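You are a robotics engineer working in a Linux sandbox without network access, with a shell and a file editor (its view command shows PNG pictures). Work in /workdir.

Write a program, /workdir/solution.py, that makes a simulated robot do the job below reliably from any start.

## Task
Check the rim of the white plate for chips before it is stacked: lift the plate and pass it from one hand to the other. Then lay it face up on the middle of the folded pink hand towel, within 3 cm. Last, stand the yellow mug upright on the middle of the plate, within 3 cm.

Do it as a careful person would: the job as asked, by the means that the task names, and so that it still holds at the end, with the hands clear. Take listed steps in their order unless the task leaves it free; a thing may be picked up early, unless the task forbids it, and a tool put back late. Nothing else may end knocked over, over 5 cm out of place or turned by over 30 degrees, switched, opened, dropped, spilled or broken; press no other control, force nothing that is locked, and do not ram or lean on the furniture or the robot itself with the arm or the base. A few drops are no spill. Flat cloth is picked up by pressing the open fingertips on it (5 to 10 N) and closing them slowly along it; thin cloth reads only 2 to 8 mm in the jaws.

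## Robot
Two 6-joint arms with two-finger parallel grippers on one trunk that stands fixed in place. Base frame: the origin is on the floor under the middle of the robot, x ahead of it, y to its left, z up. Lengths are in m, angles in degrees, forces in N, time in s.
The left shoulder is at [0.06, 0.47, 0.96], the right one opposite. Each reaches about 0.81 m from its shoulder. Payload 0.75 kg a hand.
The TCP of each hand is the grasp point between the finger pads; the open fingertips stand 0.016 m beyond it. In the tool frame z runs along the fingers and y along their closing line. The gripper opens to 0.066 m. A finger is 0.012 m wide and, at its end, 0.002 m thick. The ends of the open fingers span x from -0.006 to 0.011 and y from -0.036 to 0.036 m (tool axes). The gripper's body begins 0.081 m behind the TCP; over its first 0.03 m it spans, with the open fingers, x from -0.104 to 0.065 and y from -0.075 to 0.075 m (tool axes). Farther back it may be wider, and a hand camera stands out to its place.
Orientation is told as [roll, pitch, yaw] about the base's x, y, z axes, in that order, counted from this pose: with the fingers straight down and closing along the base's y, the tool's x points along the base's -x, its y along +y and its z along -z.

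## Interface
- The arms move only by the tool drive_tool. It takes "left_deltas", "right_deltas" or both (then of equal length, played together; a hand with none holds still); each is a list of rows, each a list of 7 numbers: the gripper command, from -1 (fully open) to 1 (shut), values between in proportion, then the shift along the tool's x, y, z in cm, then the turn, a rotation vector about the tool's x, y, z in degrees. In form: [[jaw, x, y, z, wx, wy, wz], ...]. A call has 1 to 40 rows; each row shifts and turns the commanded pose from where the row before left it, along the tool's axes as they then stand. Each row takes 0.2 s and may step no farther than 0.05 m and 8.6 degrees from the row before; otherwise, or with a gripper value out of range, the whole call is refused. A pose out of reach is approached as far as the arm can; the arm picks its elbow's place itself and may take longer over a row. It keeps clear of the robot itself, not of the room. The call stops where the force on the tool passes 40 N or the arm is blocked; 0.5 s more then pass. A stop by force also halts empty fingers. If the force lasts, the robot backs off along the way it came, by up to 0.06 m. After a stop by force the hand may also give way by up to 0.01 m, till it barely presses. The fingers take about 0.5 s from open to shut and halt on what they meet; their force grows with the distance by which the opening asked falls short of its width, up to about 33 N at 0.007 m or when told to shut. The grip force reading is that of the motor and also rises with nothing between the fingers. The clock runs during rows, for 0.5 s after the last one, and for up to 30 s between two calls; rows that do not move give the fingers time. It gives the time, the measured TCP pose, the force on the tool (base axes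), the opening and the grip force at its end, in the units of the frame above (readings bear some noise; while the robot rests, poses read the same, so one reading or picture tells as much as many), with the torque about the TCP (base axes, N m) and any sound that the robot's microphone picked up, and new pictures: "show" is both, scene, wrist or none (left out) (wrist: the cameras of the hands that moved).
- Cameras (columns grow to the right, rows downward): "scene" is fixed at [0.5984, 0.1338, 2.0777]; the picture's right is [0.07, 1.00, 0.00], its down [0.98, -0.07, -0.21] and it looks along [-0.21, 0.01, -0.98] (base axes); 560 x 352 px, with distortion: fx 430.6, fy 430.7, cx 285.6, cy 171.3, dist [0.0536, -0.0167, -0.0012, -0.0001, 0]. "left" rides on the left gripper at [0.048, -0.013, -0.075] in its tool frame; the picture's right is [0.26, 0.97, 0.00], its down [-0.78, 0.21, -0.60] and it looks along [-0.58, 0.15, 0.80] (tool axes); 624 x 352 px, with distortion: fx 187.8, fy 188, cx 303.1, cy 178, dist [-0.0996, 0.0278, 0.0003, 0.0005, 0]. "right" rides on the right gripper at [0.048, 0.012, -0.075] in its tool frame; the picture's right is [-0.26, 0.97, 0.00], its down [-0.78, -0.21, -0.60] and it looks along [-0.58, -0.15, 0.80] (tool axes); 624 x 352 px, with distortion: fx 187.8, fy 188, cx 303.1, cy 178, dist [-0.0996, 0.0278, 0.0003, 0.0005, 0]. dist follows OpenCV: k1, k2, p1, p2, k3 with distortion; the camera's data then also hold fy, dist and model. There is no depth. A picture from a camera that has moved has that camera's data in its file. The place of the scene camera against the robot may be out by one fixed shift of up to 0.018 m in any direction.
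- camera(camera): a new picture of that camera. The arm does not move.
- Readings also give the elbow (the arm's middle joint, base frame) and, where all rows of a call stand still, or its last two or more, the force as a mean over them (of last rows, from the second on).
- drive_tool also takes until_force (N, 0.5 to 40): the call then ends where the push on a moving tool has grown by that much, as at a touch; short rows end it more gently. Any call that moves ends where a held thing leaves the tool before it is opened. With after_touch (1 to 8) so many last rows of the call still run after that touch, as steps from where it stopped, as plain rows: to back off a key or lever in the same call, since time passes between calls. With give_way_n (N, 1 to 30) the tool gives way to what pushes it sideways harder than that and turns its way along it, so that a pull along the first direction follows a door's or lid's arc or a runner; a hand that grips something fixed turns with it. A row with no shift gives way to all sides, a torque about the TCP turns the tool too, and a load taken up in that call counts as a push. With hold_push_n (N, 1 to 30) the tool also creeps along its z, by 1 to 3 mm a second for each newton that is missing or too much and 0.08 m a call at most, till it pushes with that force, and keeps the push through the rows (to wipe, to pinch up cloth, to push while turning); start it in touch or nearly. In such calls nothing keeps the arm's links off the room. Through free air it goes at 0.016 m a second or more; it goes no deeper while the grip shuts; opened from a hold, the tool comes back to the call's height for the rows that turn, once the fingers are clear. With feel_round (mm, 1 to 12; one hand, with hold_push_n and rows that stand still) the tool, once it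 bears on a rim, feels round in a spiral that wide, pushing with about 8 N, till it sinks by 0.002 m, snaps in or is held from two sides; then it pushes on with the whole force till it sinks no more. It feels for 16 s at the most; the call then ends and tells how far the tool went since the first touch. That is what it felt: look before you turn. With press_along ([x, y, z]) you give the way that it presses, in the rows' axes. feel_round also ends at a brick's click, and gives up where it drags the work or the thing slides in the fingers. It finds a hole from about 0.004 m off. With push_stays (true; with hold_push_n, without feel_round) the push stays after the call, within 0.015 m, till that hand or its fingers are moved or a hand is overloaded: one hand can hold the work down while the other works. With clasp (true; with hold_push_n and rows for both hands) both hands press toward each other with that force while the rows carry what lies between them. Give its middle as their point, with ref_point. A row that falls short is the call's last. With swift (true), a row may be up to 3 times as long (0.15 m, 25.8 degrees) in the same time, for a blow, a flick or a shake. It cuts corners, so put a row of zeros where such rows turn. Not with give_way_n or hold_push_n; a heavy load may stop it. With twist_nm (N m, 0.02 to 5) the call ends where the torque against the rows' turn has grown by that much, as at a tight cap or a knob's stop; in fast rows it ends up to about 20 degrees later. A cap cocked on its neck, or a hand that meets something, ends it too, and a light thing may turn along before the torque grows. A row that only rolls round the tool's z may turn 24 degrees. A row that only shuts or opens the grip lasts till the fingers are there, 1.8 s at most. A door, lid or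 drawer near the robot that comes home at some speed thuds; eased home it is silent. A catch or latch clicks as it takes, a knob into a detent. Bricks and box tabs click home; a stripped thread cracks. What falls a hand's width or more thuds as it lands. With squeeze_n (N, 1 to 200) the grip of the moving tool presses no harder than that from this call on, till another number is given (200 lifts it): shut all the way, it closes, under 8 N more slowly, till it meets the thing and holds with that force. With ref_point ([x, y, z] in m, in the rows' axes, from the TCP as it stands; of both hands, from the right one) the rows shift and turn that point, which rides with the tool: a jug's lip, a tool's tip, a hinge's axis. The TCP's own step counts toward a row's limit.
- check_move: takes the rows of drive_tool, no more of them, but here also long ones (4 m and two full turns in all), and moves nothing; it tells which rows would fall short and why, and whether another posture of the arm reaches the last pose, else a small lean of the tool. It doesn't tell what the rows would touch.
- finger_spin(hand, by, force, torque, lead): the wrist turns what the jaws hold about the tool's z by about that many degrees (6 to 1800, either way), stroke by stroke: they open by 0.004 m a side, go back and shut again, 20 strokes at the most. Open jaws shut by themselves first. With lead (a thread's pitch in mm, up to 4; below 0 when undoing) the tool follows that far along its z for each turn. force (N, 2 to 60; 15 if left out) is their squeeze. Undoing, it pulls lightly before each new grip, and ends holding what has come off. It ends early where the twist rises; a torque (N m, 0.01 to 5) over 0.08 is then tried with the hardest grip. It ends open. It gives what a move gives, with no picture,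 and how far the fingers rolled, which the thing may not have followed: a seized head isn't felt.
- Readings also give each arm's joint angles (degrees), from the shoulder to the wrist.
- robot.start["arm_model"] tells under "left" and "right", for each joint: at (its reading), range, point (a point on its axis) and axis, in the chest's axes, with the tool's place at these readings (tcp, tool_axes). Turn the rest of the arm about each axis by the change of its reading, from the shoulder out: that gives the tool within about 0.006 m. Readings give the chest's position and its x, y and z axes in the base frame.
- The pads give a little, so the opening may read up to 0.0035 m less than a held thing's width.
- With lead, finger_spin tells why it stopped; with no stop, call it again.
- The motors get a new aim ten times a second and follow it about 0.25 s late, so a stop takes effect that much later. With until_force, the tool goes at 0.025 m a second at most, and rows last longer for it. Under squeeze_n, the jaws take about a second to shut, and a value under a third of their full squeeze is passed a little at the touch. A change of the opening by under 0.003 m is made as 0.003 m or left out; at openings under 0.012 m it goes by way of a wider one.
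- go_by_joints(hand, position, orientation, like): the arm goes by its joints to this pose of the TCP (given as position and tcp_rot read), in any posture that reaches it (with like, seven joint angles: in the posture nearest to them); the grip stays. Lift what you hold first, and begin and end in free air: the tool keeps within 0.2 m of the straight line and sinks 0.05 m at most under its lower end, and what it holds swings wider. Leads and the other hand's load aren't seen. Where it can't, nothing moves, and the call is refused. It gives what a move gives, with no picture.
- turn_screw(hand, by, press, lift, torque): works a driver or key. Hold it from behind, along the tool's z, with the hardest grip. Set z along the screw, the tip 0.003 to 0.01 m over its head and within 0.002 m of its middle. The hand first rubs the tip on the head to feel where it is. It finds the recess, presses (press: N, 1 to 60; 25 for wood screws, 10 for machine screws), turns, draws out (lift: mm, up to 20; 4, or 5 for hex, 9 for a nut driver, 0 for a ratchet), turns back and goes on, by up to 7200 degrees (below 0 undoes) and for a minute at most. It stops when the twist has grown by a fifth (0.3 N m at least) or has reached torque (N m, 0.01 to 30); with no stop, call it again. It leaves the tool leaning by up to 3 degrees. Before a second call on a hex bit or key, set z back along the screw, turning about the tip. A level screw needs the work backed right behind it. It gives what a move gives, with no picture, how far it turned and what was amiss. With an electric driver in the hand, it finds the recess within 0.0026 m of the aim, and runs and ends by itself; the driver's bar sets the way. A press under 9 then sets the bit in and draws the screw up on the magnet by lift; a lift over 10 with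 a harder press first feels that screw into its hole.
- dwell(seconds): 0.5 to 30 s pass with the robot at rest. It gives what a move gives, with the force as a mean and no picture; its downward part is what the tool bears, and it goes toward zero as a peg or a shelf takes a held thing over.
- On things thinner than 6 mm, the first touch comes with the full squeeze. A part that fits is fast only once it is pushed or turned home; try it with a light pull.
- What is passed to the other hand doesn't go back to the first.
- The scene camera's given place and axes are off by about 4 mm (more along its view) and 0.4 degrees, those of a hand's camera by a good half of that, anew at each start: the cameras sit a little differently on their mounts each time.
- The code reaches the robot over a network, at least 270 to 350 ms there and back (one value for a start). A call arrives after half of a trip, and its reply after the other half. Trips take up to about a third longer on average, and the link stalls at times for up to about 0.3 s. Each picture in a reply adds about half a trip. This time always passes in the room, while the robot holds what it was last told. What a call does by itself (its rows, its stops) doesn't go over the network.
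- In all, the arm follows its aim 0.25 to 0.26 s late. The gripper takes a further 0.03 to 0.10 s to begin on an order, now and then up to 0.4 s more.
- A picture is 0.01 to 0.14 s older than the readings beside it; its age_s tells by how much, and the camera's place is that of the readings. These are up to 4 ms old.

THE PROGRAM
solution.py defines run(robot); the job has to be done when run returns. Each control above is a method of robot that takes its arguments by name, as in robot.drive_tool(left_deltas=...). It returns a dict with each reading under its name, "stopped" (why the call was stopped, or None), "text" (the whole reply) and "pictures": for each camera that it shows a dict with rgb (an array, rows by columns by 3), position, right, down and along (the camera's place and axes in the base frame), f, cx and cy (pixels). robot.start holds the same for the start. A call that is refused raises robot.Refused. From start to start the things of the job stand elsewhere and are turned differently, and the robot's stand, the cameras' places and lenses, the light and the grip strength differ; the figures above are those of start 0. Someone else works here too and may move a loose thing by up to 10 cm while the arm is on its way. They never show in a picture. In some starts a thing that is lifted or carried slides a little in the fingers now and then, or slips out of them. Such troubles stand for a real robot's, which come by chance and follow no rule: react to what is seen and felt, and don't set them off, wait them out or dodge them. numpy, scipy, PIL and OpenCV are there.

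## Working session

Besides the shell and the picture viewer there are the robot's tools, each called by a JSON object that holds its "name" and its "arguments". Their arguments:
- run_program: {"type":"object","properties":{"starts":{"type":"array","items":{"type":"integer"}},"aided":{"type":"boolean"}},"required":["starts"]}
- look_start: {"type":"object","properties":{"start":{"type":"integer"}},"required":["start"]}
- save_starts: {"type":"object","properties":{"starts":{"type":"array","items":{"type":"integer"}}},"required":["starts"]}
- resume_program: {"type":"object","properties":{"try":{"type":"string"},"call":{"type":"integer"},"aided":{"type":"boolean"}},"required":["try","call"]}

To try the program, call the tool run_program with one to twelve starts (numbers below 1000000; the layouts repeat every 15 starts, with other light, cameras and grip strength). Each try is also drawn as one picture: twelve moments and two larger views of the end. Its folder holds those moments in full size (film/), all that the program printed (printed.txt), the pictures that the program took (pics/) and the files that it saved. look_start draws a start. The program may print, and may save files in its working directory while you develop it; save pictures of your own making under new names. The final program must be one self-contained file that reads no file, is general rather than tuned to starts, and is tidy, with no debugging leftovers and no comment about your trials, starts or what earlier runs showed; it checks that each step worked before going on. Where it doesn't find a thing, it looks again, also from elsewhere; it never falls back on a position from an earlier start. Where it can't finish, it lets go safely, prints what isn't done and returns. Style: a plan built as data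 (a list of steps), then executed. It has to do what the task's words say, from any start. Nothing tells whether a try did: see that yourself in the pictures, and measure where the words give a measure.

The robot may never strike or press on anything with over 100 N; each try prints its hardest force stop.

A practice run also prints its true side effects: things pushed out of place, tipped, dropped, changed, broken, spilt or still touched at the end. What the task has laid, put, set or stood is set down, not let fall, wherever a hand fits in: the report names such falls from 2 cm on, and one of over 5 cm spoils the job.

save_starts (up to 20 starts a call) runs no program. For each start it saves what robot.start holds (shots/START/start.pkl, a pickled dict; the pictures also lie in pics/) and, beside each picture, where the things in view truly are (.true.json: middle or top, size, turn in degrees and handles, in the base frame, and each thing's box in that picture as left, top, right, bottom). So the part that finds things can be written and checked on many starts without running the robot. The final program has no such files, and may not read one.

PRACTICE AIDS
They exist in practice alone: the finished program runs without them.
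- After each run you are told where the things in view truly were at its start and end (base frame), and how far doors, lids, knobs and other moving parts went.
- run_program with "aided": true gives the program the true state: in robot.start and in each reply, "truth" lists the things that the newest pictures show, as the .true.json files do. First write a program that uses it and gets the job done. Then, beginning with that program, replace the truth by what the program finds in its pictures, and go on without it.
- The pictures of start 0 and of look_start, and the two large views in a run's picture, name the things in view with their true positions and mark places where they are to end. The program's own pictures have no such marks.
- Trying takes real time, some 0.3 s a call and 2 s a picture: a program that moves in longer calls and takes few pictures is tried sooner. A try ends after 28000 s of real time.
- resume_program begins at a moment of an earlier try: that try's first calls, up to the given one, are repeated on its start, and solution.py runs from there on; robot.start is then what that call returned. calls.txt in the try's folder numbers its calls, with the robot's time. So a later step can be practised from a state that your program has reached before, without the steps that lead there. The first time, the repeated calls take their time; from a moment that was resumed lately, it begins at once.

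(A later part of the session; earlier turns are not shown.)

```bash
cd /workdir; ls; ls dev runs; cat dev/core.py
```

```text
dev
pics
runs
shots
solution.py
start0
dev:
core.py
ed.py
exp1.py
lib.py
p1.py
p2.py
shim.py
t1.py
t2.py
t3.py
t4.py

runs:
002_start0
003_start0
006_start1
006_start2
007_start1
007_start9
"""Pass the white plate from hand to hand, lay it on the pink towel and stand the yellow mug on it."""
from dataclasses import dataclass

import cv2
import numpy as np
from scipy.ndimage import map_coordinates
from scipy.optimize import least_squares
from scipy.spatial.transform import Rotation

# Sizes of the things (m, degrees).
COUNTER_Z = 0.86
PLATE_RADIUS = 0.105
PLATE_HEIGHT = 0.024
PLATE_FLOOR = 0.005
PLATE_SLOPE = 13.0
TOWEL_SIZE = (0.238, 0.176)
TOWEL_HEIGHT = 0.055
TOWEL_GIVE = 0.005
MUG_RADIUS = 0.039
MUG_BORE = 0.0345
MUG_HEIGHT = 0.095
MUG_HANDLE = 0.078
MUG_FOOT_Z = COUNTER_Z + TOWEL_HEIGHT - TOWEL_GIVE + PLATE_FLOOR

# The hands and how they work (m, degrees).
OPEN = 0.066
HAND_LENGTH = 0.2
FULL_STRETCH = 0.583
LOAD_SAG = 2.5
PLATE_BITE = 0.011
MUG_BITE = 0.014
HANDLE_SHARE = 0.008
CARRY_Z = 1.06
CLEAR_Z = 1.07
MEETING = np.array([0.47, 0.03, CARRY_Z])
TOLERANCE = 0.022
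LAYING_HAND = [((0.08, -0.04), (0.37, 0.04)), ((0.17, -0.07), (0.285, 0.115))]

UP = np.array([0.0, 0.0, 1.0])
FINGERS_DOWN = np.diag([-1.0, 1.0, -1.0])


# ---------------------------------------------------------------- geometry

def unit(v):
    return v / np.linalg.norm(v, axis=-1, keepdims=True)


def level(v):
    """The horizontal part of a vector."""
    return v * [1.0, 1.0, 0.0]


def apart(a, b):
    """Horizontal distance between two points."""
    return float(np.linalg.norm(level(a - b)))


def turn(axis, degrees):
    return Rotation.from_euler(axis, degrees, degrees=True).as_matrix()


def toward(heading):
    return turn("z", heading)[:, 0]


def heading_of(v):
    return float(np.degrees(np.arctan2(v[1], v[0])))


def angle_between(a, b):
    return float(np.degrees(np.arccos(np.clip(unit(a) @ unit(b), -1, 1))))


def circle_points(centre, normal, radius, count):
    """Points round one circle, or round each of many, that lies roughly level."""
    angle = np.linspace(0, 2 * np.pi, count, endpoint=False)[:, None]
    u = unit(np.cross([0.0, 1.0, 0.0], normal))[..., None, :]
    v = np.cross(normal[..., None, :], u)
    return centre[..., None, :] + radius * (np.cos(angle) * u + np.sin(angle) * v)


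@dataclass
class Rim:
    """The rim of the plate or of the mug; seen is the share of it that a picture bears out."""
    centre: np.ndarray
    normal: np.ndarray
    seen: float = 1.0


@dataclass
class Towel:
    """The middle of the towel's top, and the cells of the chart that the towel covers."""
    centre: np.ndarray
    cells: np.ndarray


# ---------------------------------------------------------------- pictures

def project(picture, points):
    """Pixels (column, row) of points in the base frame; far outside the picture where it can't show them."""
    axes = np.array([picture["right"], picture["down"], picture["along"]])
    local = (points - np.asarray(picture["position"])) @ axes.T
    depth = np.maximum(local[..., 2], 1e-3)
    x, y = local[..., 0] / depth, local[..., 1] / depth
    k1, k2, p1, p2, k3 = picture.get("dist", np.zeros(5))
    r2 = np.minimum(x * x + y * y, 6.0)
    scale = 1 + r2 * (k1 + r2 * (k2 + r2 * k3))
    column = picture["f"] * (x * scale + 2 * p1 * x * y + p2 * (r2 + 2 * x * x))
    row = picture.get("fy", picture["f"]) * (y * scale + p1 * (r2 + 2 * y * y) + 2 * p2 * x * y)
    return np.stack([picture["cx"] + column, picture["cy"] + row], axis=-1)


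def sample(image, pixels):
    """Values of a one-channel image at the pixels; NaN outside it."""
    return map_coordinates(image, [pixels[..., 1], pixels[..., 0]], order=1, cval=np.nan)


def ramp(value, low, high):
    return np.clip((value - low) / (high - low), 0, 1)


def whiteness(rgb):
    return rgb.min(axis=-1)


def yellowness(rgb):
    return (rgb[..., :2].min(axis=-1) - rgb[..., 2]) / (rgb.max(axis=-1) + 0.15)


def pinkness(rgb):
    return (rgb[..., ::2].min(axis=-1) - rgb[..., 1]) / (rgb.max(axis=-1) + 0.15)


def saturation(rgb):
    return np.ptp(rgb, axis=-1) / (rgb.max(axis=-1) + 0.15)


def colours(picture, white=(255.0, 255.0, 255.0)):
    """The picture scaled so that the given colour becomes (1, 1, 1)."""
    return (picture["rgb"] / np.asarray(white)).astype(np.float32)


class Chart:
    """The counter as a picture shows it, redrawn from straight above for things at one height."""
    CELL = 0.003

    def __init__(self, picture, rgb, z):
        x, y = np.mgrid[0.12:0.95:self.CELL, -0.85:0.8:self.CELL]
        self.points = np.stack([x, y, np.full_like(x, z)], axis=-1)
        self.rgb = cv2.remap(rgb, project(picture, self.points).astype(np.float32), None, cv2.INTER_LINEAR)

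    def offsets(self, reach):
        n = int(reach / self.CELL) + 1
        return np.mgrid[-n:n + 1, -n:n + 1] * self.CELL

    @staticmethod
    def mean(values, region):
        """For every place, the mean of the values over the region laid round that place."""
        kernel = (region / region.sum()).astype(np.float32)
        return cv2.filter2D(values.astype(np.float32), -1, kernel, borderType=cv2.BORDER_CONSTANT)

    def ring_mean(self, values, inner, outer):
        radius = np.hypot(*self.offsets(outer))
        return self.mean(values, (radius >= inner) & (radius <= outer))

    def roundness(self, values, radius, full_step):
        """For every place, the share of a circle round it across which the values fall outward."""
        smooth = cv2.GaussianBlur(values.astype(np.float32), (0, 0), 1.0)
        slope = np.array(np.gradient(smooth))
        slope /= np.maximum(np.hypot(*slope), full_step / 4)
        offsets = self.offsets(radius + self.CELL)
        ring = np.abs(np.hypot(*offsets) - radius) <= self.CELL
        kernels = (-offsets / radius * ring / ring.sum()).astype(np.float32)
        return sum(cv2.filter2D(s, -1, k, borderType=cv2.BORDER_CONSTANT) for s, k in zip(slope, kernels))

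    def best(self, score):
        cell = np.unravel_index(np.argmax(score), score.shape)
        return float(score[cell]), self.points[cell]


def outline(picture, centre, normal, radius, count):
    """A circle's pixels and the outward direction at each of them."""
    pixels = project(picture, circle_points(centre, normal, radius, count))
    along = np.roll(pixels, -1, axis=-2) - np.roll(pixels, 1, axis=-2)
    return pixels, unit(np.stack([-along[..., 1], along[..., 0]], axis=-1) + 1e-9)


def fit_rim(picture, feature, guess, radius, slack, lean_slack, spans=(4.0, 2.5, 1.5)):
    """Fits a circle of known radius to the edge near the guess at which the feature falls outward.

    slack (m, along each axis) and lean_slack (degrees) tell how far the guess may be off.
    """
    count = 120
    spread = np.r_[slack, np.radians([lean_slack, lean_slack])]

    def posed(state):
        change = state * spread
        return guess.centre + change[:3], unit(guess.normal + np.r_[change[3:], 0.0])

    state, seen = np.zeros(5), 0.0
    for span in spans:
        pixels, outward = outline(picture, *posed(state), radius, count)
        steps = np.arange(-span, span + 0.01, 0.125)
        line = pixels[:, None] + steps[:, None] * outward[:, None]
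        fall = sum(sample(feature, line - d * outward[:, None]) - sample(feature, line + d * outward[:, None])
                   for d in (0.5, 1.0)) / 2
        fall = np.nan_to_num(fall)
        peak = fall.argmax(axis=1)
        found = (fall.max(axis=1) > 0.03) & (peak > 0) & (peak < len(steps) - 1)
        if found.sum() < count / 5:
            return Rim(*posed(state), 0.0)
        edge = line[np.arange(count), peak]

        def misses(s):
            fitted = project(picture, circle_points(*posed(s), radius, count))
            return ((fitted - edge) * outward).sum(axis=1)[found]

        weight = np.ones(found.sum())
        for _ in range(3):
            state = least_squares(lambda s: np.r_[weight * misses(s), s], state).x
            weight = 1 / np.sqrt(1 + (misses(state) / (span / 4)) ** 2)
        seen = float((np.abs(misses(state)) < 0.8).sum() / count)
    return Rim(*posed(state), seen)


def find_plate(picture, heights):
    """The plate's rim in a scene picture, sought at each of the heights; None if it isn't there."""
    rgb = colours(picture)
    candidates = []
    for z in heights:
        chart = Chart(picture, rgb, z)
        white = whiteness(chart.rgb)
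        pale = ramp(white, 0.25, 0.4) * ramp(-saturation(chart.rgb), -0.35, -0.25)
        score = chart.roundness(white, PLATE_RADIUS, 0.1) * chart.ring_mean(pale, 0, 0.95 * PLATE_RADIUS) ** 2
        candidates.append(chart.best(score))
    score, centre = max(candidates, key=lambda c: c[0])
    rim = fit_rim(picture, whiteness(rgb), Rim(centre, UP), PLATE_RADIUS, (0.02, 0.02, 0.05), 2.0)
    DBG.append(('plate', score, rim.seen))
    return rim if score > 0.45 and rim.seen > 0.5 else None


def plate_colour(picture, plate):
    """The colour that the plate's white has in this picture."""
    points = np.vstack([circle_points(plate.centre, plate.normal, share * PLATE_RADIUS, 40) for share in (0.4, 0.85)])
    pixels = project(picture, points)
    return np.array([np.nanmedian(sample(picture["rgb"][..., c].astype(float), pixels)) for c in range(3)])


def at_height(picture, point, z):
    """The point moved along its line of sight to the given height."""
    eye = np.asarray(picture["position"])
    return eye + (point - eye) * (z - eye[2]) / (point[2] - eye[2])


def pink_cells(picture, white):
    """A chart at half the towel's height, its cells that are surely pink, and those that may be pink in shadow."""
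    chart = Chart(picture, cv2.GaussianBlur(colours(picture, white), (0, 0), 0.7), COUNTER_Z + TOWEL_HEIGHT / 2)
    red, green, blue = np.moveaxis(chart.rgb, -1, 0)
    reddish = red - green > 0.025 + 0.12 * red
    sure = reddish & (blue - green > 0.04 * (red - green)) & (green > 0.33 * red) & (red > 0.2)
    likely = reddish & (blue - green > -0.15 * (red - green)) & (green > 0.4 * red - 0.08)
    return chart, *(cv2.morphologyEx(m.astype(np.uint8), cv2.MORPH_OPEN, np.ones((3, 3))) for m in (sure, likely))


def find_towel(picture, white):
    """The towel, if the picture shows its whole outline; else None."""
    chart, sure, likely = pink_cells(picture, white)
    count, labels = cv2.connectedComponents(cv2.morphologyEx(likely, cv2.MORPH_OPEN, np.ones((7, 7))))
    votes = np.bincount(labels[sure > 0], minlength=count + 1)[1:]
    cells = labels == 1 + votes.argmax()
    if votes.max() * chart.CELL ** 2 < 0.4 * np.prod(TOWEL_SIZE):
        return None
    centre, size, _ = cv2.minAreaRect(chart.points[cells][:, :2].astype(np.float32))
    excess = np.array(sorted(size, reverse=True)) - TOWEL_SIZE
    filled = cells.sum() * chart.CELL ** 2 / np.prod(size)
    DBG.append(('towel', excess[0], excess[1], filled, votes.max() * chart.CELL ** 2 / np.prod(TOWEL_SIZE)))
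    if excess.min() < -0.025 or excess.max() > 0.05 or filled < 0.75:
        return None
    return Towel(np.r_[centre, COUNTER_Z + TOWEL_HEIGHT], cells.astype(np.uint8))


def towel_stayed(picture, white, towel):
    """Whether what can be seen of a partly hidden towel agrees with where it was."""
    chart, sure, likely = pink_cells(picture, white)
    hull = cv2.fillConvexPoly(np.zeros_like(sure), cv2.convexHull(cv2.findNonZero(towel.cells)), 1)
    outside = cv2.distanceTransform(1 - hull, cv2.DIST_L2, 3) * chart.CELL
    strayed = sure[(outside > 0.008) & (outside < 0.11)].sum() * chart.CELL ** 2
    DBG.append(('strayed cm2', strayed * 1e4))
    return strayed < 0.0006


def find_mug(picture, white, z):
    """The rim of the upright yellow mug, at height z, in a scene picture; None if it isn't there."""
    rgb = colours(picture, white)
    chart = Chart(picture, rgb, z)
    yellow = yellowness(chart.rgb)
    grey = ramp(-saturation(chart.rgb), -0.38, -0.25)
    glaze = ramp(yellow, 0.12, 0.25) * ramp(chart.rgb[..., 1] / (chart.rgb[..., 0] + 0.01), 0.65, 0.75)
    shaded = ramp(-chart.ring_mean(chart.rgb[..., 1], 0, 0.8 * MUG_BORE), -0.85, -0.7)
    lit = ramp(chart.ring_mean(chart.rgb[..., 1] > 0.2, 0, 0.9 * MUG_BORE), 0.03, 0.15)
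    score, centre = chart.best(chart.roundness(-yellow, MUG_BORE, 0.15) * shaded * lit
                               * chart.ring_mean(grey, 0, 0.8 * MUG_BORE)
                               * chart.ring_mean(glaze, MUG_BORE + 0.001, MUG_RADIUS + 0.001))
    rim = fit_rim(picture, -yellowness(rgb), Rim(centre, UP), MUG_BORE, (0.01, 0.01, 0.001), 0.5, (2.5, 2.0))
    DBG.append(('mug', score, rim.seen))
    return rim if score > 0.3 else None


def spot_rim(picture, feature, guess, radius, slack, lean_slack):
    """A rim in a hand camera's picture, where the guess may be off by many pixels."""
    spread = np.r_[[slack] * 3, np.radians([lean_slack, lean_slack])]
    random = np.random.default_rng(0)
    states = random.normal(size=(6000, 5))
    for blur in (5.0, 4.0, 3.0, 2.0, 1.5, 1.0):
        smooth = cv2.GaussianBlur(feature, (0, 0), blur)
        change = states * spread
        centres = guess.centre + change[:, :3]
        normals = unit(guess.normal + np.pad(change[:, 3:], ((0, 0), (0, 1))))
        pixels, outward = outline(picture, centres, normals, radius, 48)
        fall = sample(smooth, pixels - blur * outward) - sample(smooth, pixels + blur * outward)
        score = np.tanh(np.nan_to_num(fall, nan=0.04) / 0.15).mean(axis=1) - 0.004 * (states ** 2).sum(axis=1)
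        order = np.argsort(-score)
        best = states[order[:60]]
        states = np.vstack([best, best.repeat(25, axis=0)
                            + random.multivariate_normal(np.zeros(5), 0.4 * np.cov(best.T), 25 * len(best))])
    return fit_rim(picture, feature, Rim(centres[order[0]], normals[order[0]]), radius, [0.005] * 3, 2.0)


def handle_direction(picture, rgb, mug):
    """The level direction in which the mug's handle stands out; zero where the picture doesn't show it."""
    body = np.vstack([circle_points(mug.centre - drop * mug.normal, mug.normal, MUG_RADIUS + 0.003, 24)
                      for drop in (0, MUG_HEIGHT)])
    yellow = yellowness(rgb)
    lip = circle_points(mug.centre, mug.normal, MUG_RADIUS, 48)
    glaze = np.nanpercentile(sample(yellow, project(picture, lip)), 85)
    glazed = ramp(yellow / glaze, 0.65, 0.85)
    cv2.fillConvexPoly(glazed, cv2.convexHull(project(picture, body).astype(np.int32)), 0)
    directions = np.array([toward(heading) for heading in range(0, 360, 5)])
    bow = [(0.05, 0.016), (0.058, 0.017), (0.066, 0.022), (0.072, 0.032), (0.072, 0.045)]
    score = np.mean([np.nan_to_num(sample(glazed, project(picture, mug.centre + out * directions - drop * mug.normal)))
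                     for out, drop in bow], axis=0)
    DBG.append(('handle', score.max(), 5 * score.argmax()))
    return directions[score.argmax()] if score.max() > 0.35 else np.zeros(3)


# ---------------------------------------------------------------- the arms
< truncated lines 375-475 >
...             break
            self.shift(0.9 * (position - self.position), pace)

    def set_jaws(self, opening):
        self.opening = opening
        self.drive(np.zeros((3, 6)))

    def lower_till_borne(self, farthest):
        """Sinks in small steps till the tool stays behind its aim; tells whether it did."""
        step = 0.004
        lag = self.position[2] - self.aim[2]
        for _ in range(int(farthest / step)):
            self.shift(-step * UP)
            lag = min(lag, self.position[2] - self.aim[2])
            if self.position[2] - self.aim[2] > lag + 0.005:
                return True
        return False


# ---------------------------------------------------------------- grips

def plate_grip(arm, plate, heading):
    """The tool's pose with one finger over and one under the plate's sloping rim."""
    lean = leaning(plate.normal)
    axes = lean @ attitude(heading, PLATE_SLOPE, arm.edgewise)
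    return plate.centre - PLATE_RADIUS * lean @ toward(heading) + PLATE_BITE * axes[:, 2], axes


def mug_grip(arm, mug, side, dip):
    """The tool's pose astride the mug's wall, on its left (side 1) or right (-1) as seen from the shoulder."""
    wall = (MUG_RADIUS + MUG_BORE) / 2
    heading = arm.heading_to(mug.centre) + side * np.degrees(np.arcsin(wall / apart(mug.centre, arm.shoulder)))
    lean = leaning(mug.normal)
    offset = wall * toward(heading + 90 * side) - MUG_BITE * UP
    return mug.centre + lean @ offset, lean @ attitude(heading, dip, 0)


def room_beside(place, heading, obstacles):
    """Least distance to the obstacles (centre, radius) of a right hand that lays the plate and draws back."""
    room = 1.0
    for centre, radius in obstacles:
        spot = -(turn("z", -heading) @ (centre - place))[:2]
        for low, high in LAYING_HAND:
            room = min(room, np.linalg.norm(spot - np.clip(spot, low, high)) - radius)
    return room


# ---------------------------------------------------------------- the job

class Job:
    """The steps of the job and what has been seen so far."""

    def __init__(self, robot):
        self.robot = robot
        self.left, self.right = Arm(robot, "left"), Arm(robot, "right")
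        self.white = {camera: np.full(3, 225.0) for camera in ("scene", "left", "right")}
        self.plate = self.towel = self.mug = None
        self.scene_to_hand = np.zeros(3)
        self.mug_in_hand = None

    # Looking

    def picture(self, camera):
        return self.robot.camera(camera=camera)["pictures"][camera]

    def park(self, arm, inward=0.0, radius=0.27):
        """Takes an empty hand up and out of the way, fingers down."""
        if arm.aim[2] < CLEAR_Z:
            arm.shift((CLEAR_Z - arm.aim[2]) * UP)
        heading = -arm.side * inward
        arm.swing_to(arm.shoulder + radius * toward(heading) + 0.19 * UP, attitude(heading, 85, 0), False)

    def views(self):
        """The scene as it is; then the scene and the free hands' own views, with these hands at other places."""
        yield "scene"
        free = [arm for arm in (self.left, self.right) if not arm.holds()]
        for inward in (0.0, 25.0, 50.0):
            for arm in free:
                self.park(arm, inward)
            yield "scene"
            yield from (arm.name for arm in free)

    def seek(self, name, finder):
        for camera in self.views():
            found = finder(camera, self.picture(camera))
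            if found:
                return found
        raise Trouble(f"the {name} is not to be seen")

    def see_plate(self, camera, picture):
        plate = find_plate(picture, np.arange(COUNTER_Z + PLATE_HEIGHT, CARRY_Z + 0.02, 0.04))
        if plate:
            self.plate, self.white[camera] = plate, plate_colour(picture, plate)
        return plate

    def see_towel(self, camera, picture):
        towel = find_towel(picture, self.white[camera])
        self.towel = towel or self.towel
        return towel

    def see_mug(self, camera, picture):
        mug = find_mug(picture, self.white[camera], COUNTER_Z + MUG_HEIGHT)
        if mug and self.towel and apart(at_height(picture, mug.centre, MUG_FOOT_Z + MUG_HEIGHT), self.towel.centre) < 0.1:
            mug = find_mug(picture, self.white[camera], MUG_FOOT_Z + MUG_HEIGHT)
        self.mug = mug or self.mug
        return mug

    def survey(self):
        self.seek("plate", self.see_plate)
        self.seek("towel", self.see_towel)
        self.seek("mug", self.see_mug)

    # The plate

    def sight_plate(self, arm, z=None):
        """Brings the hand before the plate and gives the rim as that hand's camera has it."""
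        def located():
            centre = self.seek("plate", self.see_plate).centre
            return centre if z is None else level(centre) + z * UP

        centre = located()
        for _ in range(3):
            heading = arm.heading_to(centre)
            arm.swing_to(centre - 0.16 * toward(heading) + 0.095 * UP, attitude(heading, PLATE_SLOPE, arm.edgewise), True)
            before, centre = centre, located()
            if apart(before, centre) < 0.02:
                break
        arm.set_jaws(OPEN)
        picture = self.picture(arm.name)
        plate = spot_rim(picture, whiteness(colours(picture)), Rim(centre, UP), PLATE_RADIUS, 0.018, 4.0)
        DBG.append(('sight', plate.centre, np.degrees(plate.normal[:2]), plate.seen))
        if plate.seen < 0.5 or angle_between(plate.normal, UP) > 25:
            raise Trouble(f"the {arm.name} hand's camera doesn't show the plate's rim")
        self.white[arm.name] = plate_colour(picture, plate)
        return plate

    def confirm_plate(self, arm, plate):
        """The rim once more from close by; the plate has to be where it was."""
        picture = self.picture(arm.name)
        near = fit_rim(picture, whiteness(colours(picture)), plate, PLATE_RADIUS, (0.0005, 0.0005, 0.004), 1.0,
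                       (10.0, 5.0, 2.5, 1.5))
        DBG.append(('confirm', (near.centre - plate.centre) * 1e3, np.degrees(near.normal[:2]), near.seen))
        if near.seen < 0.25:
            raise Trouble("the plate is no longer where it was seen")
        return near

    def take_plate(self, arm, z=None):
        plate = self.sight_plate(arm, z)
        heading = arm.heading_to(plate.centre)
        position, axes = plate_grip(arm, plate, heading)
        arm.move(position - 0.055 * axes[:, 2], axes)
        plate = self.confirm_plate(arm, plate)
        arm.reach(*plate_grip(arm, plate, heading))
        self.confirm_plate(arm, plate)
        arm.set_jaws(0)
        if not arm.holds():
            raise Trouble(f"the {arm.name} hand missed the plate's rim")

    def lift_plate(self):
        arm = self.left
        self.take_plate(arm)
        arm.move(level(arm.aim) + CARRY_Z * UP, raised(arm.aim_axes, LOAD_SAG), 0.008)

    def pass_plate(self):
        giver, taker = self.left, self.right
        swing = turn("z", giver.heading_to(MEETING) - giver.heading_to(giver.aim))
        grip = MEETING - (PLATE_RADIUS - PLATE_BITE) * toward(giver.heading_to(MEETING))
        heading = taker.heading_to(MEETING)
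        taker.swing_to(MEETING - 0.17 * toward(heading) + 0.09 * UP, attitude(heading, PLATE_SLOPE, taker.edgewise), True)
        giver.move(grip, swing @ giver.aim_axes, 0.015)
        self.take_plate(taker, giver.position[2])
        giver.set_jaws(OPEN)
        giver.shift(-0.07 * giver.aim_axes[:, 2], 0.015)
        self.park(giver)
        taker.set_jaws(0)
        if not taker.holds():
            raise Trouble("the right hand lost the plate")

    def laying_heading(self):
        """The heading nearest to the arm's own from which the hand keeps clear of the mug."""
        straight = self.right.heading_to(self.towel.centre)
        picture = self.picture("scene")
        self.see_mug("scene", picture)
        handle = handle_direction(picture, colours(picture, self.white["scene"]), self.mug)
        obstacles = [(self.mug.centre, MUG_RADIUS), (self.mug.centre + (MUG_HANDLE - 0.015) * handle, 0.015)]
        swing = max(range(-50, 31, 2),
                    key=lambda s: min(room_beside(self.towel.centre, straight + s, obstacles), 0.03) - 1e-4 * abs(s))
        DBG.append(('swing', swing, room_beside(self.towel.centre, straight + swing, obstacles)))
        return straight + swing

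    def plate_offset(self, z):
        """From the middle of the plate, whose rim is at height z, to the middle of the towel."""
        def both(camera, picture):
            if self.see_plate(camera, picture) and self.see_towel(camera, picture):
                self.plate.centre = at_height(picture, self.plate.centre, z)
                return True

        self.seek("plate over the towel", both)
        DBG.append(('offset', level(self.towel.centre - self.plate.centre) * 1e3))
        return level(self.towel.centre - self.plate.centre)

    def lay_plate(self):
        arm = self.right
        rest_z = COUNTER_Z + TOWEL_HEIGHT + PLATE_HEIGHT
        self.seek("towel", self.see_towel)
        for _ in range(4):
            heading = self.laying_heading()
            axes = turn("z", heading - heading_of(arm.aim_axes[:, 2])) @ arm.aim_axes
            spot = level(self.towel.centre + self.scene_to_hand) - (PLATE_RADIUS - PLATE_BITE) * toward(heading)
            arm.move(spot + CARRY_Z * UP, axes, 0.015)
            before = self.towel.centre
            spot = level(arm.position) + self.plate_offset(arm.position[2])
            self.scene_to_hand = spot - level(self.towel.centre) + (PLATE_RADIUS - PLATE_BITE) * toward(heading)
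            if apart(before, self.towel.centre) < 0.02 and abs(heading - self.laying_heading()) < 8:
                break
        arm.move(spot + (rest_z + 0.035) * UP, pace=0.012)
        arm.shift(self.plate_offset(arm.position[2]) - 0.008 * UP, 0.005)
        if not arm.lower_till_borne(0.06):
            raise Trouble("the plate did not come to rest on the towel")
        self.release_plate(arm)
        if np.linalg.norm(self.plate_offset(rest_z - TOWEL_GIVE)) > TOLERANCE:
            raise Trouble("the plate lies off the towel's middle")

    def release_plate(self, arm):
        arm.set_jaws(0.016)
        arm.shift(-0.042 * arm.aim_axes[:, 2] + 0.005 * UP, 0.005)
        arm.shift(0.03 * UP - 0.008 * arm.aim_axes[:, 2], 0.01)
        arm.shift((CLEAR_Z - arm.aim[2]) * UP)

    # The mug

    def mug_pose(self, foot, lift):
        """The tool's pose that has the held mug at lift over the foot's place, as upright as the arm's reach lets it."""
        arm = self.right
        upright, in_tool = self.mug_in_hand
        position = foot
        for lean in range(40):
            for _ in range(3):
                axes = raised(turn("z", arm.heading_to(position)) @ upright, lean)
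                position = foot - axes @ in_tool + (lift + MUG_BORE * np.sin(np.radians(lean))) * UP
            if arm.stretch(position, axes) < FULL_STRETCH:
                DBG.append(('lean', lean))
                return position, axes
        raise Trouble("the plate is out of the right hand's reach")

    def pinch_dip(self):
        """The steepest dip of the fingers with which the hand can also stand the mug on the plate."""
        arm = self.right
        over = level(self.plate.centre) + (MUG_FOOT_Z + MUG_HEIGHT + 0.03) * UP
        dips = [dip for dip in range(64, 79) if arm.stretch(over, attitude(arm.heading_to(over), dip, 0)) < FULL_STRETCH]
        return max(dips, default=64)

    def spot_mug(self, guess, slack, lean_slack):
        picture = self.picture("right")
        rgb = colours(picture, self.white["right"])
        mug = spot_rim(picture, -yellowness(rgb), guess, MUG_BORE, slack, lean_slack)
        DBG.append(('spotmug', mug.centre, np.degrees(mug.normal[:2]), mug.seen))
        if mug.seen < 0.45 or angle_between(mug.normal, UP) > 20:
            raise Trouble("the right hand's camera doesn't show the mug's rim")
        return mug, handle_direction(picture, rgb, mug)

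    def lift_mug(self):
        arm = self.right
        dip = self.pinch_dip()
        mug = self.seek("mug", self.see_mug)
        for _ in range(3):
            position, axes = mug_grip(arm, Rim(mug.centre + self.scene_to_hand, UP), 1, dip)
            position -= 0.015 * unit(level(axes[:, 2]))
            arm.swing_to(position + 0.12 * UP, axes, False)
            arm.opening = 0.04
            arm.move(position + 0.07 * UP)
            before, mug = mug, self.see_mug("scene", self.picture("scene")) or mug
            if apart(before.centre, mug.centre) < 0.015:
                break
        mug, handle = self.spot_mug(Rim(mug.centre + self.scene_to_hand, UP), 0.013, 4.0)
        side = -1 if handle @ axes[:, 1] > 0.3 else 1
        position, axes = mug_grip(arm, mug, side, dip)
        arm.move(position + 0.048 * mug.normal, axes, 0.01)
        mug, _ = self.spot_mug(mug, 0.004, 2.0)
        position, axes = mug_grip(arm, mug, side, dip)
        arm.reach(position, axes)
        arm.set_jaws(0)
        if not arm.holds():
            raise Trouble("the right hand missed the mug's wall")
        middle_of_foot = mug.centre - MUG_HEIGHT * mug.normal + HANDLE_SHARE * handle
        self.mug_in_hand = turn("z", -arm.heading_to(position)) @ axes, axes.T @ (middle_of_foot - position)
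        arm.shift((MUG_FOOT_Z + MUG_HEIGHT + 0.06 - arm.aim[2]) * UP, 0.01)

    def stand_mug(self):
        arm = self.right
        rim_z = MUG_FOOT_Z - PLATE_FLOOR + PLATE_HEIGHT
        self.plate_offset(rim_z)
        foot = level(self.plate.centre + self.scene_to_hand) + MUG_FOOT_Z * UP
        arm.move(*self.mug_pose(foot, 0.065), 0.015)
        self.picture("right"); self.picture("scene")
        arm.move(*self.mug_pose(foot, 0.025), 0.008)
        if not arm.lower_till_borne(0.06):
            raise Trouble("the mug did not come to rest on the plate")
        self.picture("right")
        self.release_mug(arm)

    def release_mug(self, arm):
        arm.set_jaws(0.012)
        arm.set_jaws(0.03)
        arm.move(arm.aim + 0.075 * UP - 0.015 * unit(level(arm.aim_axes[:, 2])), raised(arm.aim_axes, 8), 0.01)
        self.park(arm)

    def inspect(self):
        self.plate_offset(MUG_FOOT_Z - PLATE_FLOOR + PLATE_HEIGHT)
        mug = self.seek("mug", self.see_mug)
        print(f"plate {100 * apart(self.plate.centre, self.towel.centre):.1f} cm from the towel's middle, "
              f"mug {100 * apart(mug.centre, self.plate.centre):.1f} cm from the plate's middle")


def run(robot):
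    job = Job(robot)
    for step in (job.survey, job.lift_plate, job.pass_plate, job.lay_plate, job.lift_mug, job.stand_mug, job.inspect):
        print("STEP", step.__name__)
        try:
            step()
        except (Trouble, robot.Refused) as trouble:
            print("TROUBLE", trouble)
            robot.dwell(seconds=1)
            for camera in ("scene", "left", "right"):
                job.picture(camera)
            return
```

```bash
cd /workdir/dev; cat shim.py; echo ------; cat ed.py; echo ------; cat lib.py; echo -----; cat t3.py; echo -----; cat t4.py
```

```text
# ---- development logging
import pickle as _pickle
np.set_printoptions(precision=3, suppress=True, linewidth=200)
class _D(list):
    def append(self, x): print('   #', *[np.round(v, 3) if not isinstance(v, str) else v for v in x])
DBG = _D()
class _Proxy:
    def __init__(s, robot): s._r, s.start, s.Refused, s.log, s.n = robot, robot.start, robot.Refused, [], 0
    def __getattr__(s, name):
        def call(**kw):
            r = getattr(s._r, name)(**kw); s.n += 1
            s.log.append((s.n, name, kw, r))
            if name == 'camera':
                print(s.n, 'cam', kw['camera'], *[f"{t['name'][0].upper()}{t['centre']}y{t.get('yaw')}t{t.get('tilt')}".replace(' ', '') for t in r.get('truth', []) if t['name'] in ('plate', 'folded hand towel') or (t['name'] == 'mug' and t['centre'][1] < 0.16)])
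            else:
                n = kw.get('hand') or ('left' if 'left_deltas' in kw else 'right')
                if n + '_position' in r:
                    print(s.n, name[:2], n[0], r['t'], *[str(v).replace(' ', '') for v in (r[n + '_position'], r[n + '_tcp_rot'], np.round(r[n + '_force']).astype(int).tolist(), r[n + '_finger_gap'], r[n + '_gripper_force'], np.round(r[n + '_joint angles']).astype(int)[[1, 3, 4, 5, 6]].tolist())], r['stopped'] or '', *[f'{k}:{v}' for k, v in r.items() if 'sound' in k or 'heard' in k])
            return r
        return call
_run = run
def run(robot):
    p = _Proxy(robot)
    try: _run(p)
    finally: _pickle.dump(p.log, open('log.pkl', 'wb'))
------
import re
F='/workdir/dev/core.py'
def get(): return open(F).read()
def rep(a,b,n=1):
    s=get(); assert s.count(a)>=1,('missing',a); assert n!=1 or s.count(a)==1,('many',a); open(F,'w').write(s.replace(a,b))
def block(start,end,new):
    s=get(); i=s.index(start); j=s.index(end,i+1) if end else len(s); open(F,'w').write(s[:i]+new+s[j:])
------
import numpy as np, cv2, pickle, json
from scipy.spatial.transform import Rotation as Rot
R0=np.diag([-1.,1,-1])
def rpy2R(r): return Rot.from_euler('xyz',r,degrees=True).as_matrix()@R0
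def proj(c,P):
    P=np.atleast_2d(P)-np.array(c['position']); A=np.array([c['right'],c['down'],c['along']])
    q=P@A.T; x=q[:,0]/q[:,2]; y=q[:,1]/q[:,2]; k1,k2,p1,p2,k3=c['dist']; r=x*x+y*y
    s=1+k1*r+k2*r*r+k3*r**3
    return np.c_[c['cx']+c['f']*(x*s+2*p1*x*y+p2*(r+2*x*x)),c['cy']+c['fy']*(y*s+p1*(r+2*y*y)+2*p2*x*y)]
def circ(c,r,n=90):
    a=np.linspace(0,2*np.pi,n,endpoint=False); return np.array(c)+np.c_[r*np.cos(a),r*np.sin(a),0*a]
def load(run,n,cam):
    c=json.load(open(f'{run}/pics/{n:03d}_{cam}.json')); c['rgb']=cv2.imread(f'{run}/pics/{n:03d}_{cam}.png')[:,:,::-1].copy()
    for k in ('position','right','down','along','dist'): c[k]=np.array(c[k],float)
    return c
def big(c,s=2): return cv2.resize(c['rgb'][:,:,::-1].copy(),None,fx=s,fy=s,interpolation=cv2.INTER_CUBIC)
def dots(im,uv,col,s=2,r=1):
    for u in uv:
        if np.all(np.abs(u)<1e4): cv2.circle(im,(int(round((u[0]+.5)*s-.5)),int(round((u[1]+.5)*s-.5))),r,col,-1)
def grid(ims,n):
    h=max(i.shape[0] for i in ims); w=max(i.shape[1] for i in ims)
    ims=[cv2.copyMakeBorder(i,0,h-i.shape[0],0,w-i.shape[1],cv2.BORDER_CONSTANT) for i in ims]
    while len(ims)%n: ims.append(ims[0]*0)
    return np.vstack([np.hstack(ims[i:i+n]) for i in range(0,len(ims),n)])
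def shot(s):
    d=pickle.load(open(f'/workdir/shots/{s}/start.pkl','rb'))
    return d,truth(json.load(open(f'/workdir/shots/{s}/pics/000_scene.true.json'))['things'])
def truth(things):
    T={}
    for t in things:
        if t['name']=='plate': T['plate']=np.array(t['centre'])+[0,0,.012]; T['ptilt']=t.get('tilt')
        if t['name']=='folded hand towel': T['towel']=np.array(t['centre']); T['yaw']=t['yaw']
        if t['name']=='mug' and (t['centre'][1]<0.13 or t['centre'][2]>.93) and 'mug' not in T:
            c=np.array(t['centre']); a=np.radians(t['yaw']); T['mugbox']=c
            T['mug']=c-.0195*np.array([np.cos(a),np.sin(a),0])+[0,0,.047]; T['myaw']=t['yaw']; T['mtilt']=t.get('tilt')
    return T
-----
from lib import *
import core
from core import *
core.DBG=D=[]
np.set_printoptions(precision=3,suppress=True,linewidth=200)
A=[];b=[];ims=[];E=[]
for s in range(60):
    d,T=shot(s); c=d['pictures']['scene']
    p=find_plate(c,[.979]); w=plate_colour(c,p); m=find_mug(c,w,.955); tw=find_towel(c,w)
    if tw is None: print(s,D[-1]); continue
    e0=D[-1][1:]; towel_stayed(c,w,tw); E.append(e0+D[-1][1:])
    e=((at_height(c,p.centre,.978)-T['plate'])+(m.centre-T['mug']))[:2]/2
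    r=((tw.centre-T['towel'])[:2]-e)*1e3; v=c['position']-T['towel']; v=v[:2]/v[2]
    A.append(np.c_[v,toward(T['yaw'])[:2],toward(T['yaw']+90)[:2],np.eye(2)]); b.append(r)
A=np.vstack(A); b=np.hstack(b); x=np.linalg.lstsq(A,b,rcond=None)[0]; print(x,b.std(),(b-A@x).std(),np.abs(b).max())
E=np.array(E); print(E.min(0),E.mean(0),E.max(0))
-----
from lib import *
import core,sys; from core import *
core.DBG=[]
np.set_printoptions(precision=1,suppress=True,linewidth=200)
ims=[]
for run in sys.argv[1:]:
  L=pickle.load(open(f'../runs/{run}/log.pkl','rb')); cnt={'left':0,'right':0}
  for n,name,kw,r in L:
    if name!='camera': last=r; continue
    cam=kw['camera']
    if cam!='scene' and cnt[cam]<3:
        cnt[cam]+=1
        c=r['pictures'][cam]; T=truth(r['truth']); f=whiteness(colours(c))
        rim=spot_rim(c,f,Rim(T['plate'],UP),PLATE_RADIUS,.012,4)
        for i in range(3): rim=fit_rim(c,f,rim,PLATE_RADIUS,[.01]*3,3)
        p=np.array(last[cam+'_position']); R=rpy2R(last[cam+'_tcp_rot']); h=heading_of(R[:,2]); Z=turn('z',-h); d=p-rim.centre
        print(run,n,cam,'err(fwd,left,up)',Z@(rim.centre-T['plate'])*1e3,'n',np.degrees(Z@rim.normal)[:2],'tilt',T['ptilt'],'seen',round(rim.seen,2),'tcp r,h',np.array([np.linalg.norm(d-rim.normal*(d@rim.normal)),d@rim.normal])*1e3,np.array(last[cam+'_joint angles'][4:]))
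        im=big(c,2); dots(im,proj(c,circle_points(rim.centre,rim.normal,PLATE_RADIUS,90)),(255,0,0),2); ims.append(im[:500,500:800] if cnt[cam]>1 else (im[:500,600:900] if cam=='left' else im[:500,350:650]))
cv2.imwrite('/tmp/a.png',grid(ims,6))
```

```bash
cd /workdir; sed -n 370,480p dev/core.py; cat dev/exp1.py | head -60
```

```text
    def __init__(self, robot, name):
        self.robot, self.name = robot, name
        self.side = 1 if name == "left" else -1
        self.edgewise = -90 * self.side
        self.shoulder = np.array(robot.start["chest position"]) + [0.06, 0.47 * self.side, 0.0]
        self.note(robot.start)
        self.aim, self.aim_axes = self.position, self.axes
        self.opening = OPEN

    def note(self, reply):
        self.position = np.array(reply[self.name + "_position"])
        self.axes = Rotation.from_euler("xyz", reply[self.name + "_tcp_rot"], degrees=True).as_matrix() @ FINGERS_DOWN
        self.force = np.array(reply[self.name + "_force"])
        self.gap = reply[self.name + "_finger_gap"]

    def holds(self):
        return self.opening == 0 and 0.0015 < self.gap < 0.025

    def heading_to(self, point):
        return heading_of(point - self.shoulder)

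    def stretch(self, position, axes):
        """Distance from the shoulder to the wrist for a pose of the tool."""
        return float(np.linalg.norm(position - HAND_LENGTH * axes[:, 2] - self.shoulder))

    def swing_to(self, position, axes, edgewise):
        """Goes by the joints through free air, with the elbow up and the forearm unrolled."""
        posture = [-self.side * self.heading_to(position), 0, 0, 100, 0, 20, 90 if edgewise else 0]
        reply = self.robot.go_by_joints(
            hand=self.name, position=position.tolist(), like=posture,
            orientation=Rotation.from_matrix(axes @ FINGERS_DOWN).as_euler("xyz", degrees=True).tolist())
        self.note(reply)
        self.aim, self.aim_axes = (self.position, self.axes) if reply["stopped"] else (position, axes)
        if reply["stopped"]:
            raise Trouble(reply["stopped"])

    def path(self, position, axes, pace):
        """Poses from the present aim on, in an arc round the shoulder so that the wrist need not flip."""
        first, last = self.heading_to(self.aim), self.heading_to(position)
        start, end = turn("z", -first) @ (self.aim - self.shoulder), turn("z", -last) @ (position - self.shoulder)
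        start_axes = turn("z", -first) @ self.aim_axes
        twist = Rotation.from_matrix(start_axes.T @ turn("z", -last) @ axes).as_rotvec()
        degrees = np.degrees(np.linalg.norm(twist)) + abs(last - first)
        count = int(min(40, max(np.linalg.norm(position - self.aim) / pace, degrees / 5) + 1))
        poses = []
        for share in np.linspace(0, 1, count + 1):
            swing = turn("z", first + share * (last - first))
            poses.append((self.shoulder + swing @ (start + share * (end - start)),
                          swing @ start_axes @ Rotation.from_rotvec(share * twist).as_matrix()))
        return poses

    def drive(self, rows):
        jaw = 1 - 2 * self.opening / OPEN
        reply = self.robot.drive_tool(**{self.name + "_deltas": [[jaw, *map(float, row)] for row in rows]})
        self.note(reply)
        return reply["stopped"]

    def move(self, position, axes=None, pace=0.02):
        """Sends the tool to a pose, by at most pace (m) a row."""
        loaded = self.holds()
        poses = self.path(position, self.aim_axes if axes is None else axes, pace)
        stopped = self.drive([np.r_[100 * a.T @ (q - p), Rotation.from_matrix(a.T @ b).as_rotvec(degrees=True)]
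                              for (p, a), (q, b) in zip(poses, poses[1:])])
        self.aim, self.aim_axes = (self.position, self.axes) if stopped else poses[-1]
        if loaded and not self.holds():
            raise Trouble(f"the {self.name} hand lost its load")
        if stopped:
            raise Trouble(stopped)

    def shift(self, by, pace=0.02):
        self.move(self.aim + by, pace=pace)

    def reach(self, position, axes, pace=0.01):
        """Like move, and then makes up for the sag of the joints."""
        self.move(position, axes, pace)
        for _ in range(3):
            if np.linalg.norm(position - self.position) < 0.002:
                break
            self.shift(0.9 * (position - self.position), pace)

    def set_jaws(self, opening):
        self.opening = opening
        self.drive(np.zeros((3, 6)))

    def lower_till_borne(self, farthest):
        """Sinks in small steps till the tool stays behind its aim; tells whether it did."""
        step = 0.004
        lag = self.position[2] - self.aim[2]
        for _ in range(int(farthest / step)):
            self.shift(-step * UP)
            lag = min(lag, self.position[2] - self.aim[2])
            if self.position[2] - self.aim[2] > lag + 0.005:
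                return True
        return False


# ---------------------------------------------------------------- grips

def plate_grip(arm, plate, heading):
    """The tool's pose with one finger over and one under the plate's sloping rim."""
    lean = leaning(plate.normal)
    axes = lean @ attitude(heading, PLATE_SLOPE, arm.edgewise)
    return plate.centre - PLATE_RADIUS * lean @ toward(heading) + PLATE_BITE * axes[:, 2], axes


def mug_grip(arm, mug, side, dip):
    """The tool's pose astride the mug's wall, on its left (side 1) or right (-1) as seen from the shoulder."""
    wall = (MUG_RADIUS + MUG_BORE) / 2
    heading = arm.heading_to(mug.centre) + side * np.degrees(np.arcsin(wall / apart(mug.centre, arm.shoulder)))
    lean = leaning(mug.normal)

def run(robot):
    job = Job(robot); arm = job.left
    c = np.array([t for t in robot.start['truth'] if t['name']=='plate'][0]['centre']) + .012*UP
    h = arm.heading_to(c); r = apart(c, arm.shoulder)
    def pose(dh=0, roll=0, dz=0.085, dr=0, dip=13):
        return level(arm.shoulder) + (r-.17+dr)*toward(h+dh) + (c[2]+dz)*UP, attitude(h+dh, dip, -90+roll)
    arm.swing_to(*pose(), True)
    for kw in [{}, dict(roll=4), dict(roll=8), dict(roll=12), dict(roll=4), {}, dict(roll=-4), dict(roll=-8), dict(roll=-12), {}, dict(dh=1), dict(dh=4), {}, dict(dh=-4), {}, dict(dz=.05), dict(dz=.12), dict(dr=-.03), {}]:
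        arm.move(*pose(**kw))
        pic = job.picture('left')
        rim = spot_rim(pic, whiteness(colours(pic)), Rim(c, UP), PLATE_RADIUS, .015, 4)
        Z = turn('z', -h)
        print('EXP', kw, np.round(Z@(rim.centre-c)*1e3), np.round(np.degrees(Z@rim.normal)[:2], 1), round(rim.seen, 2))
```

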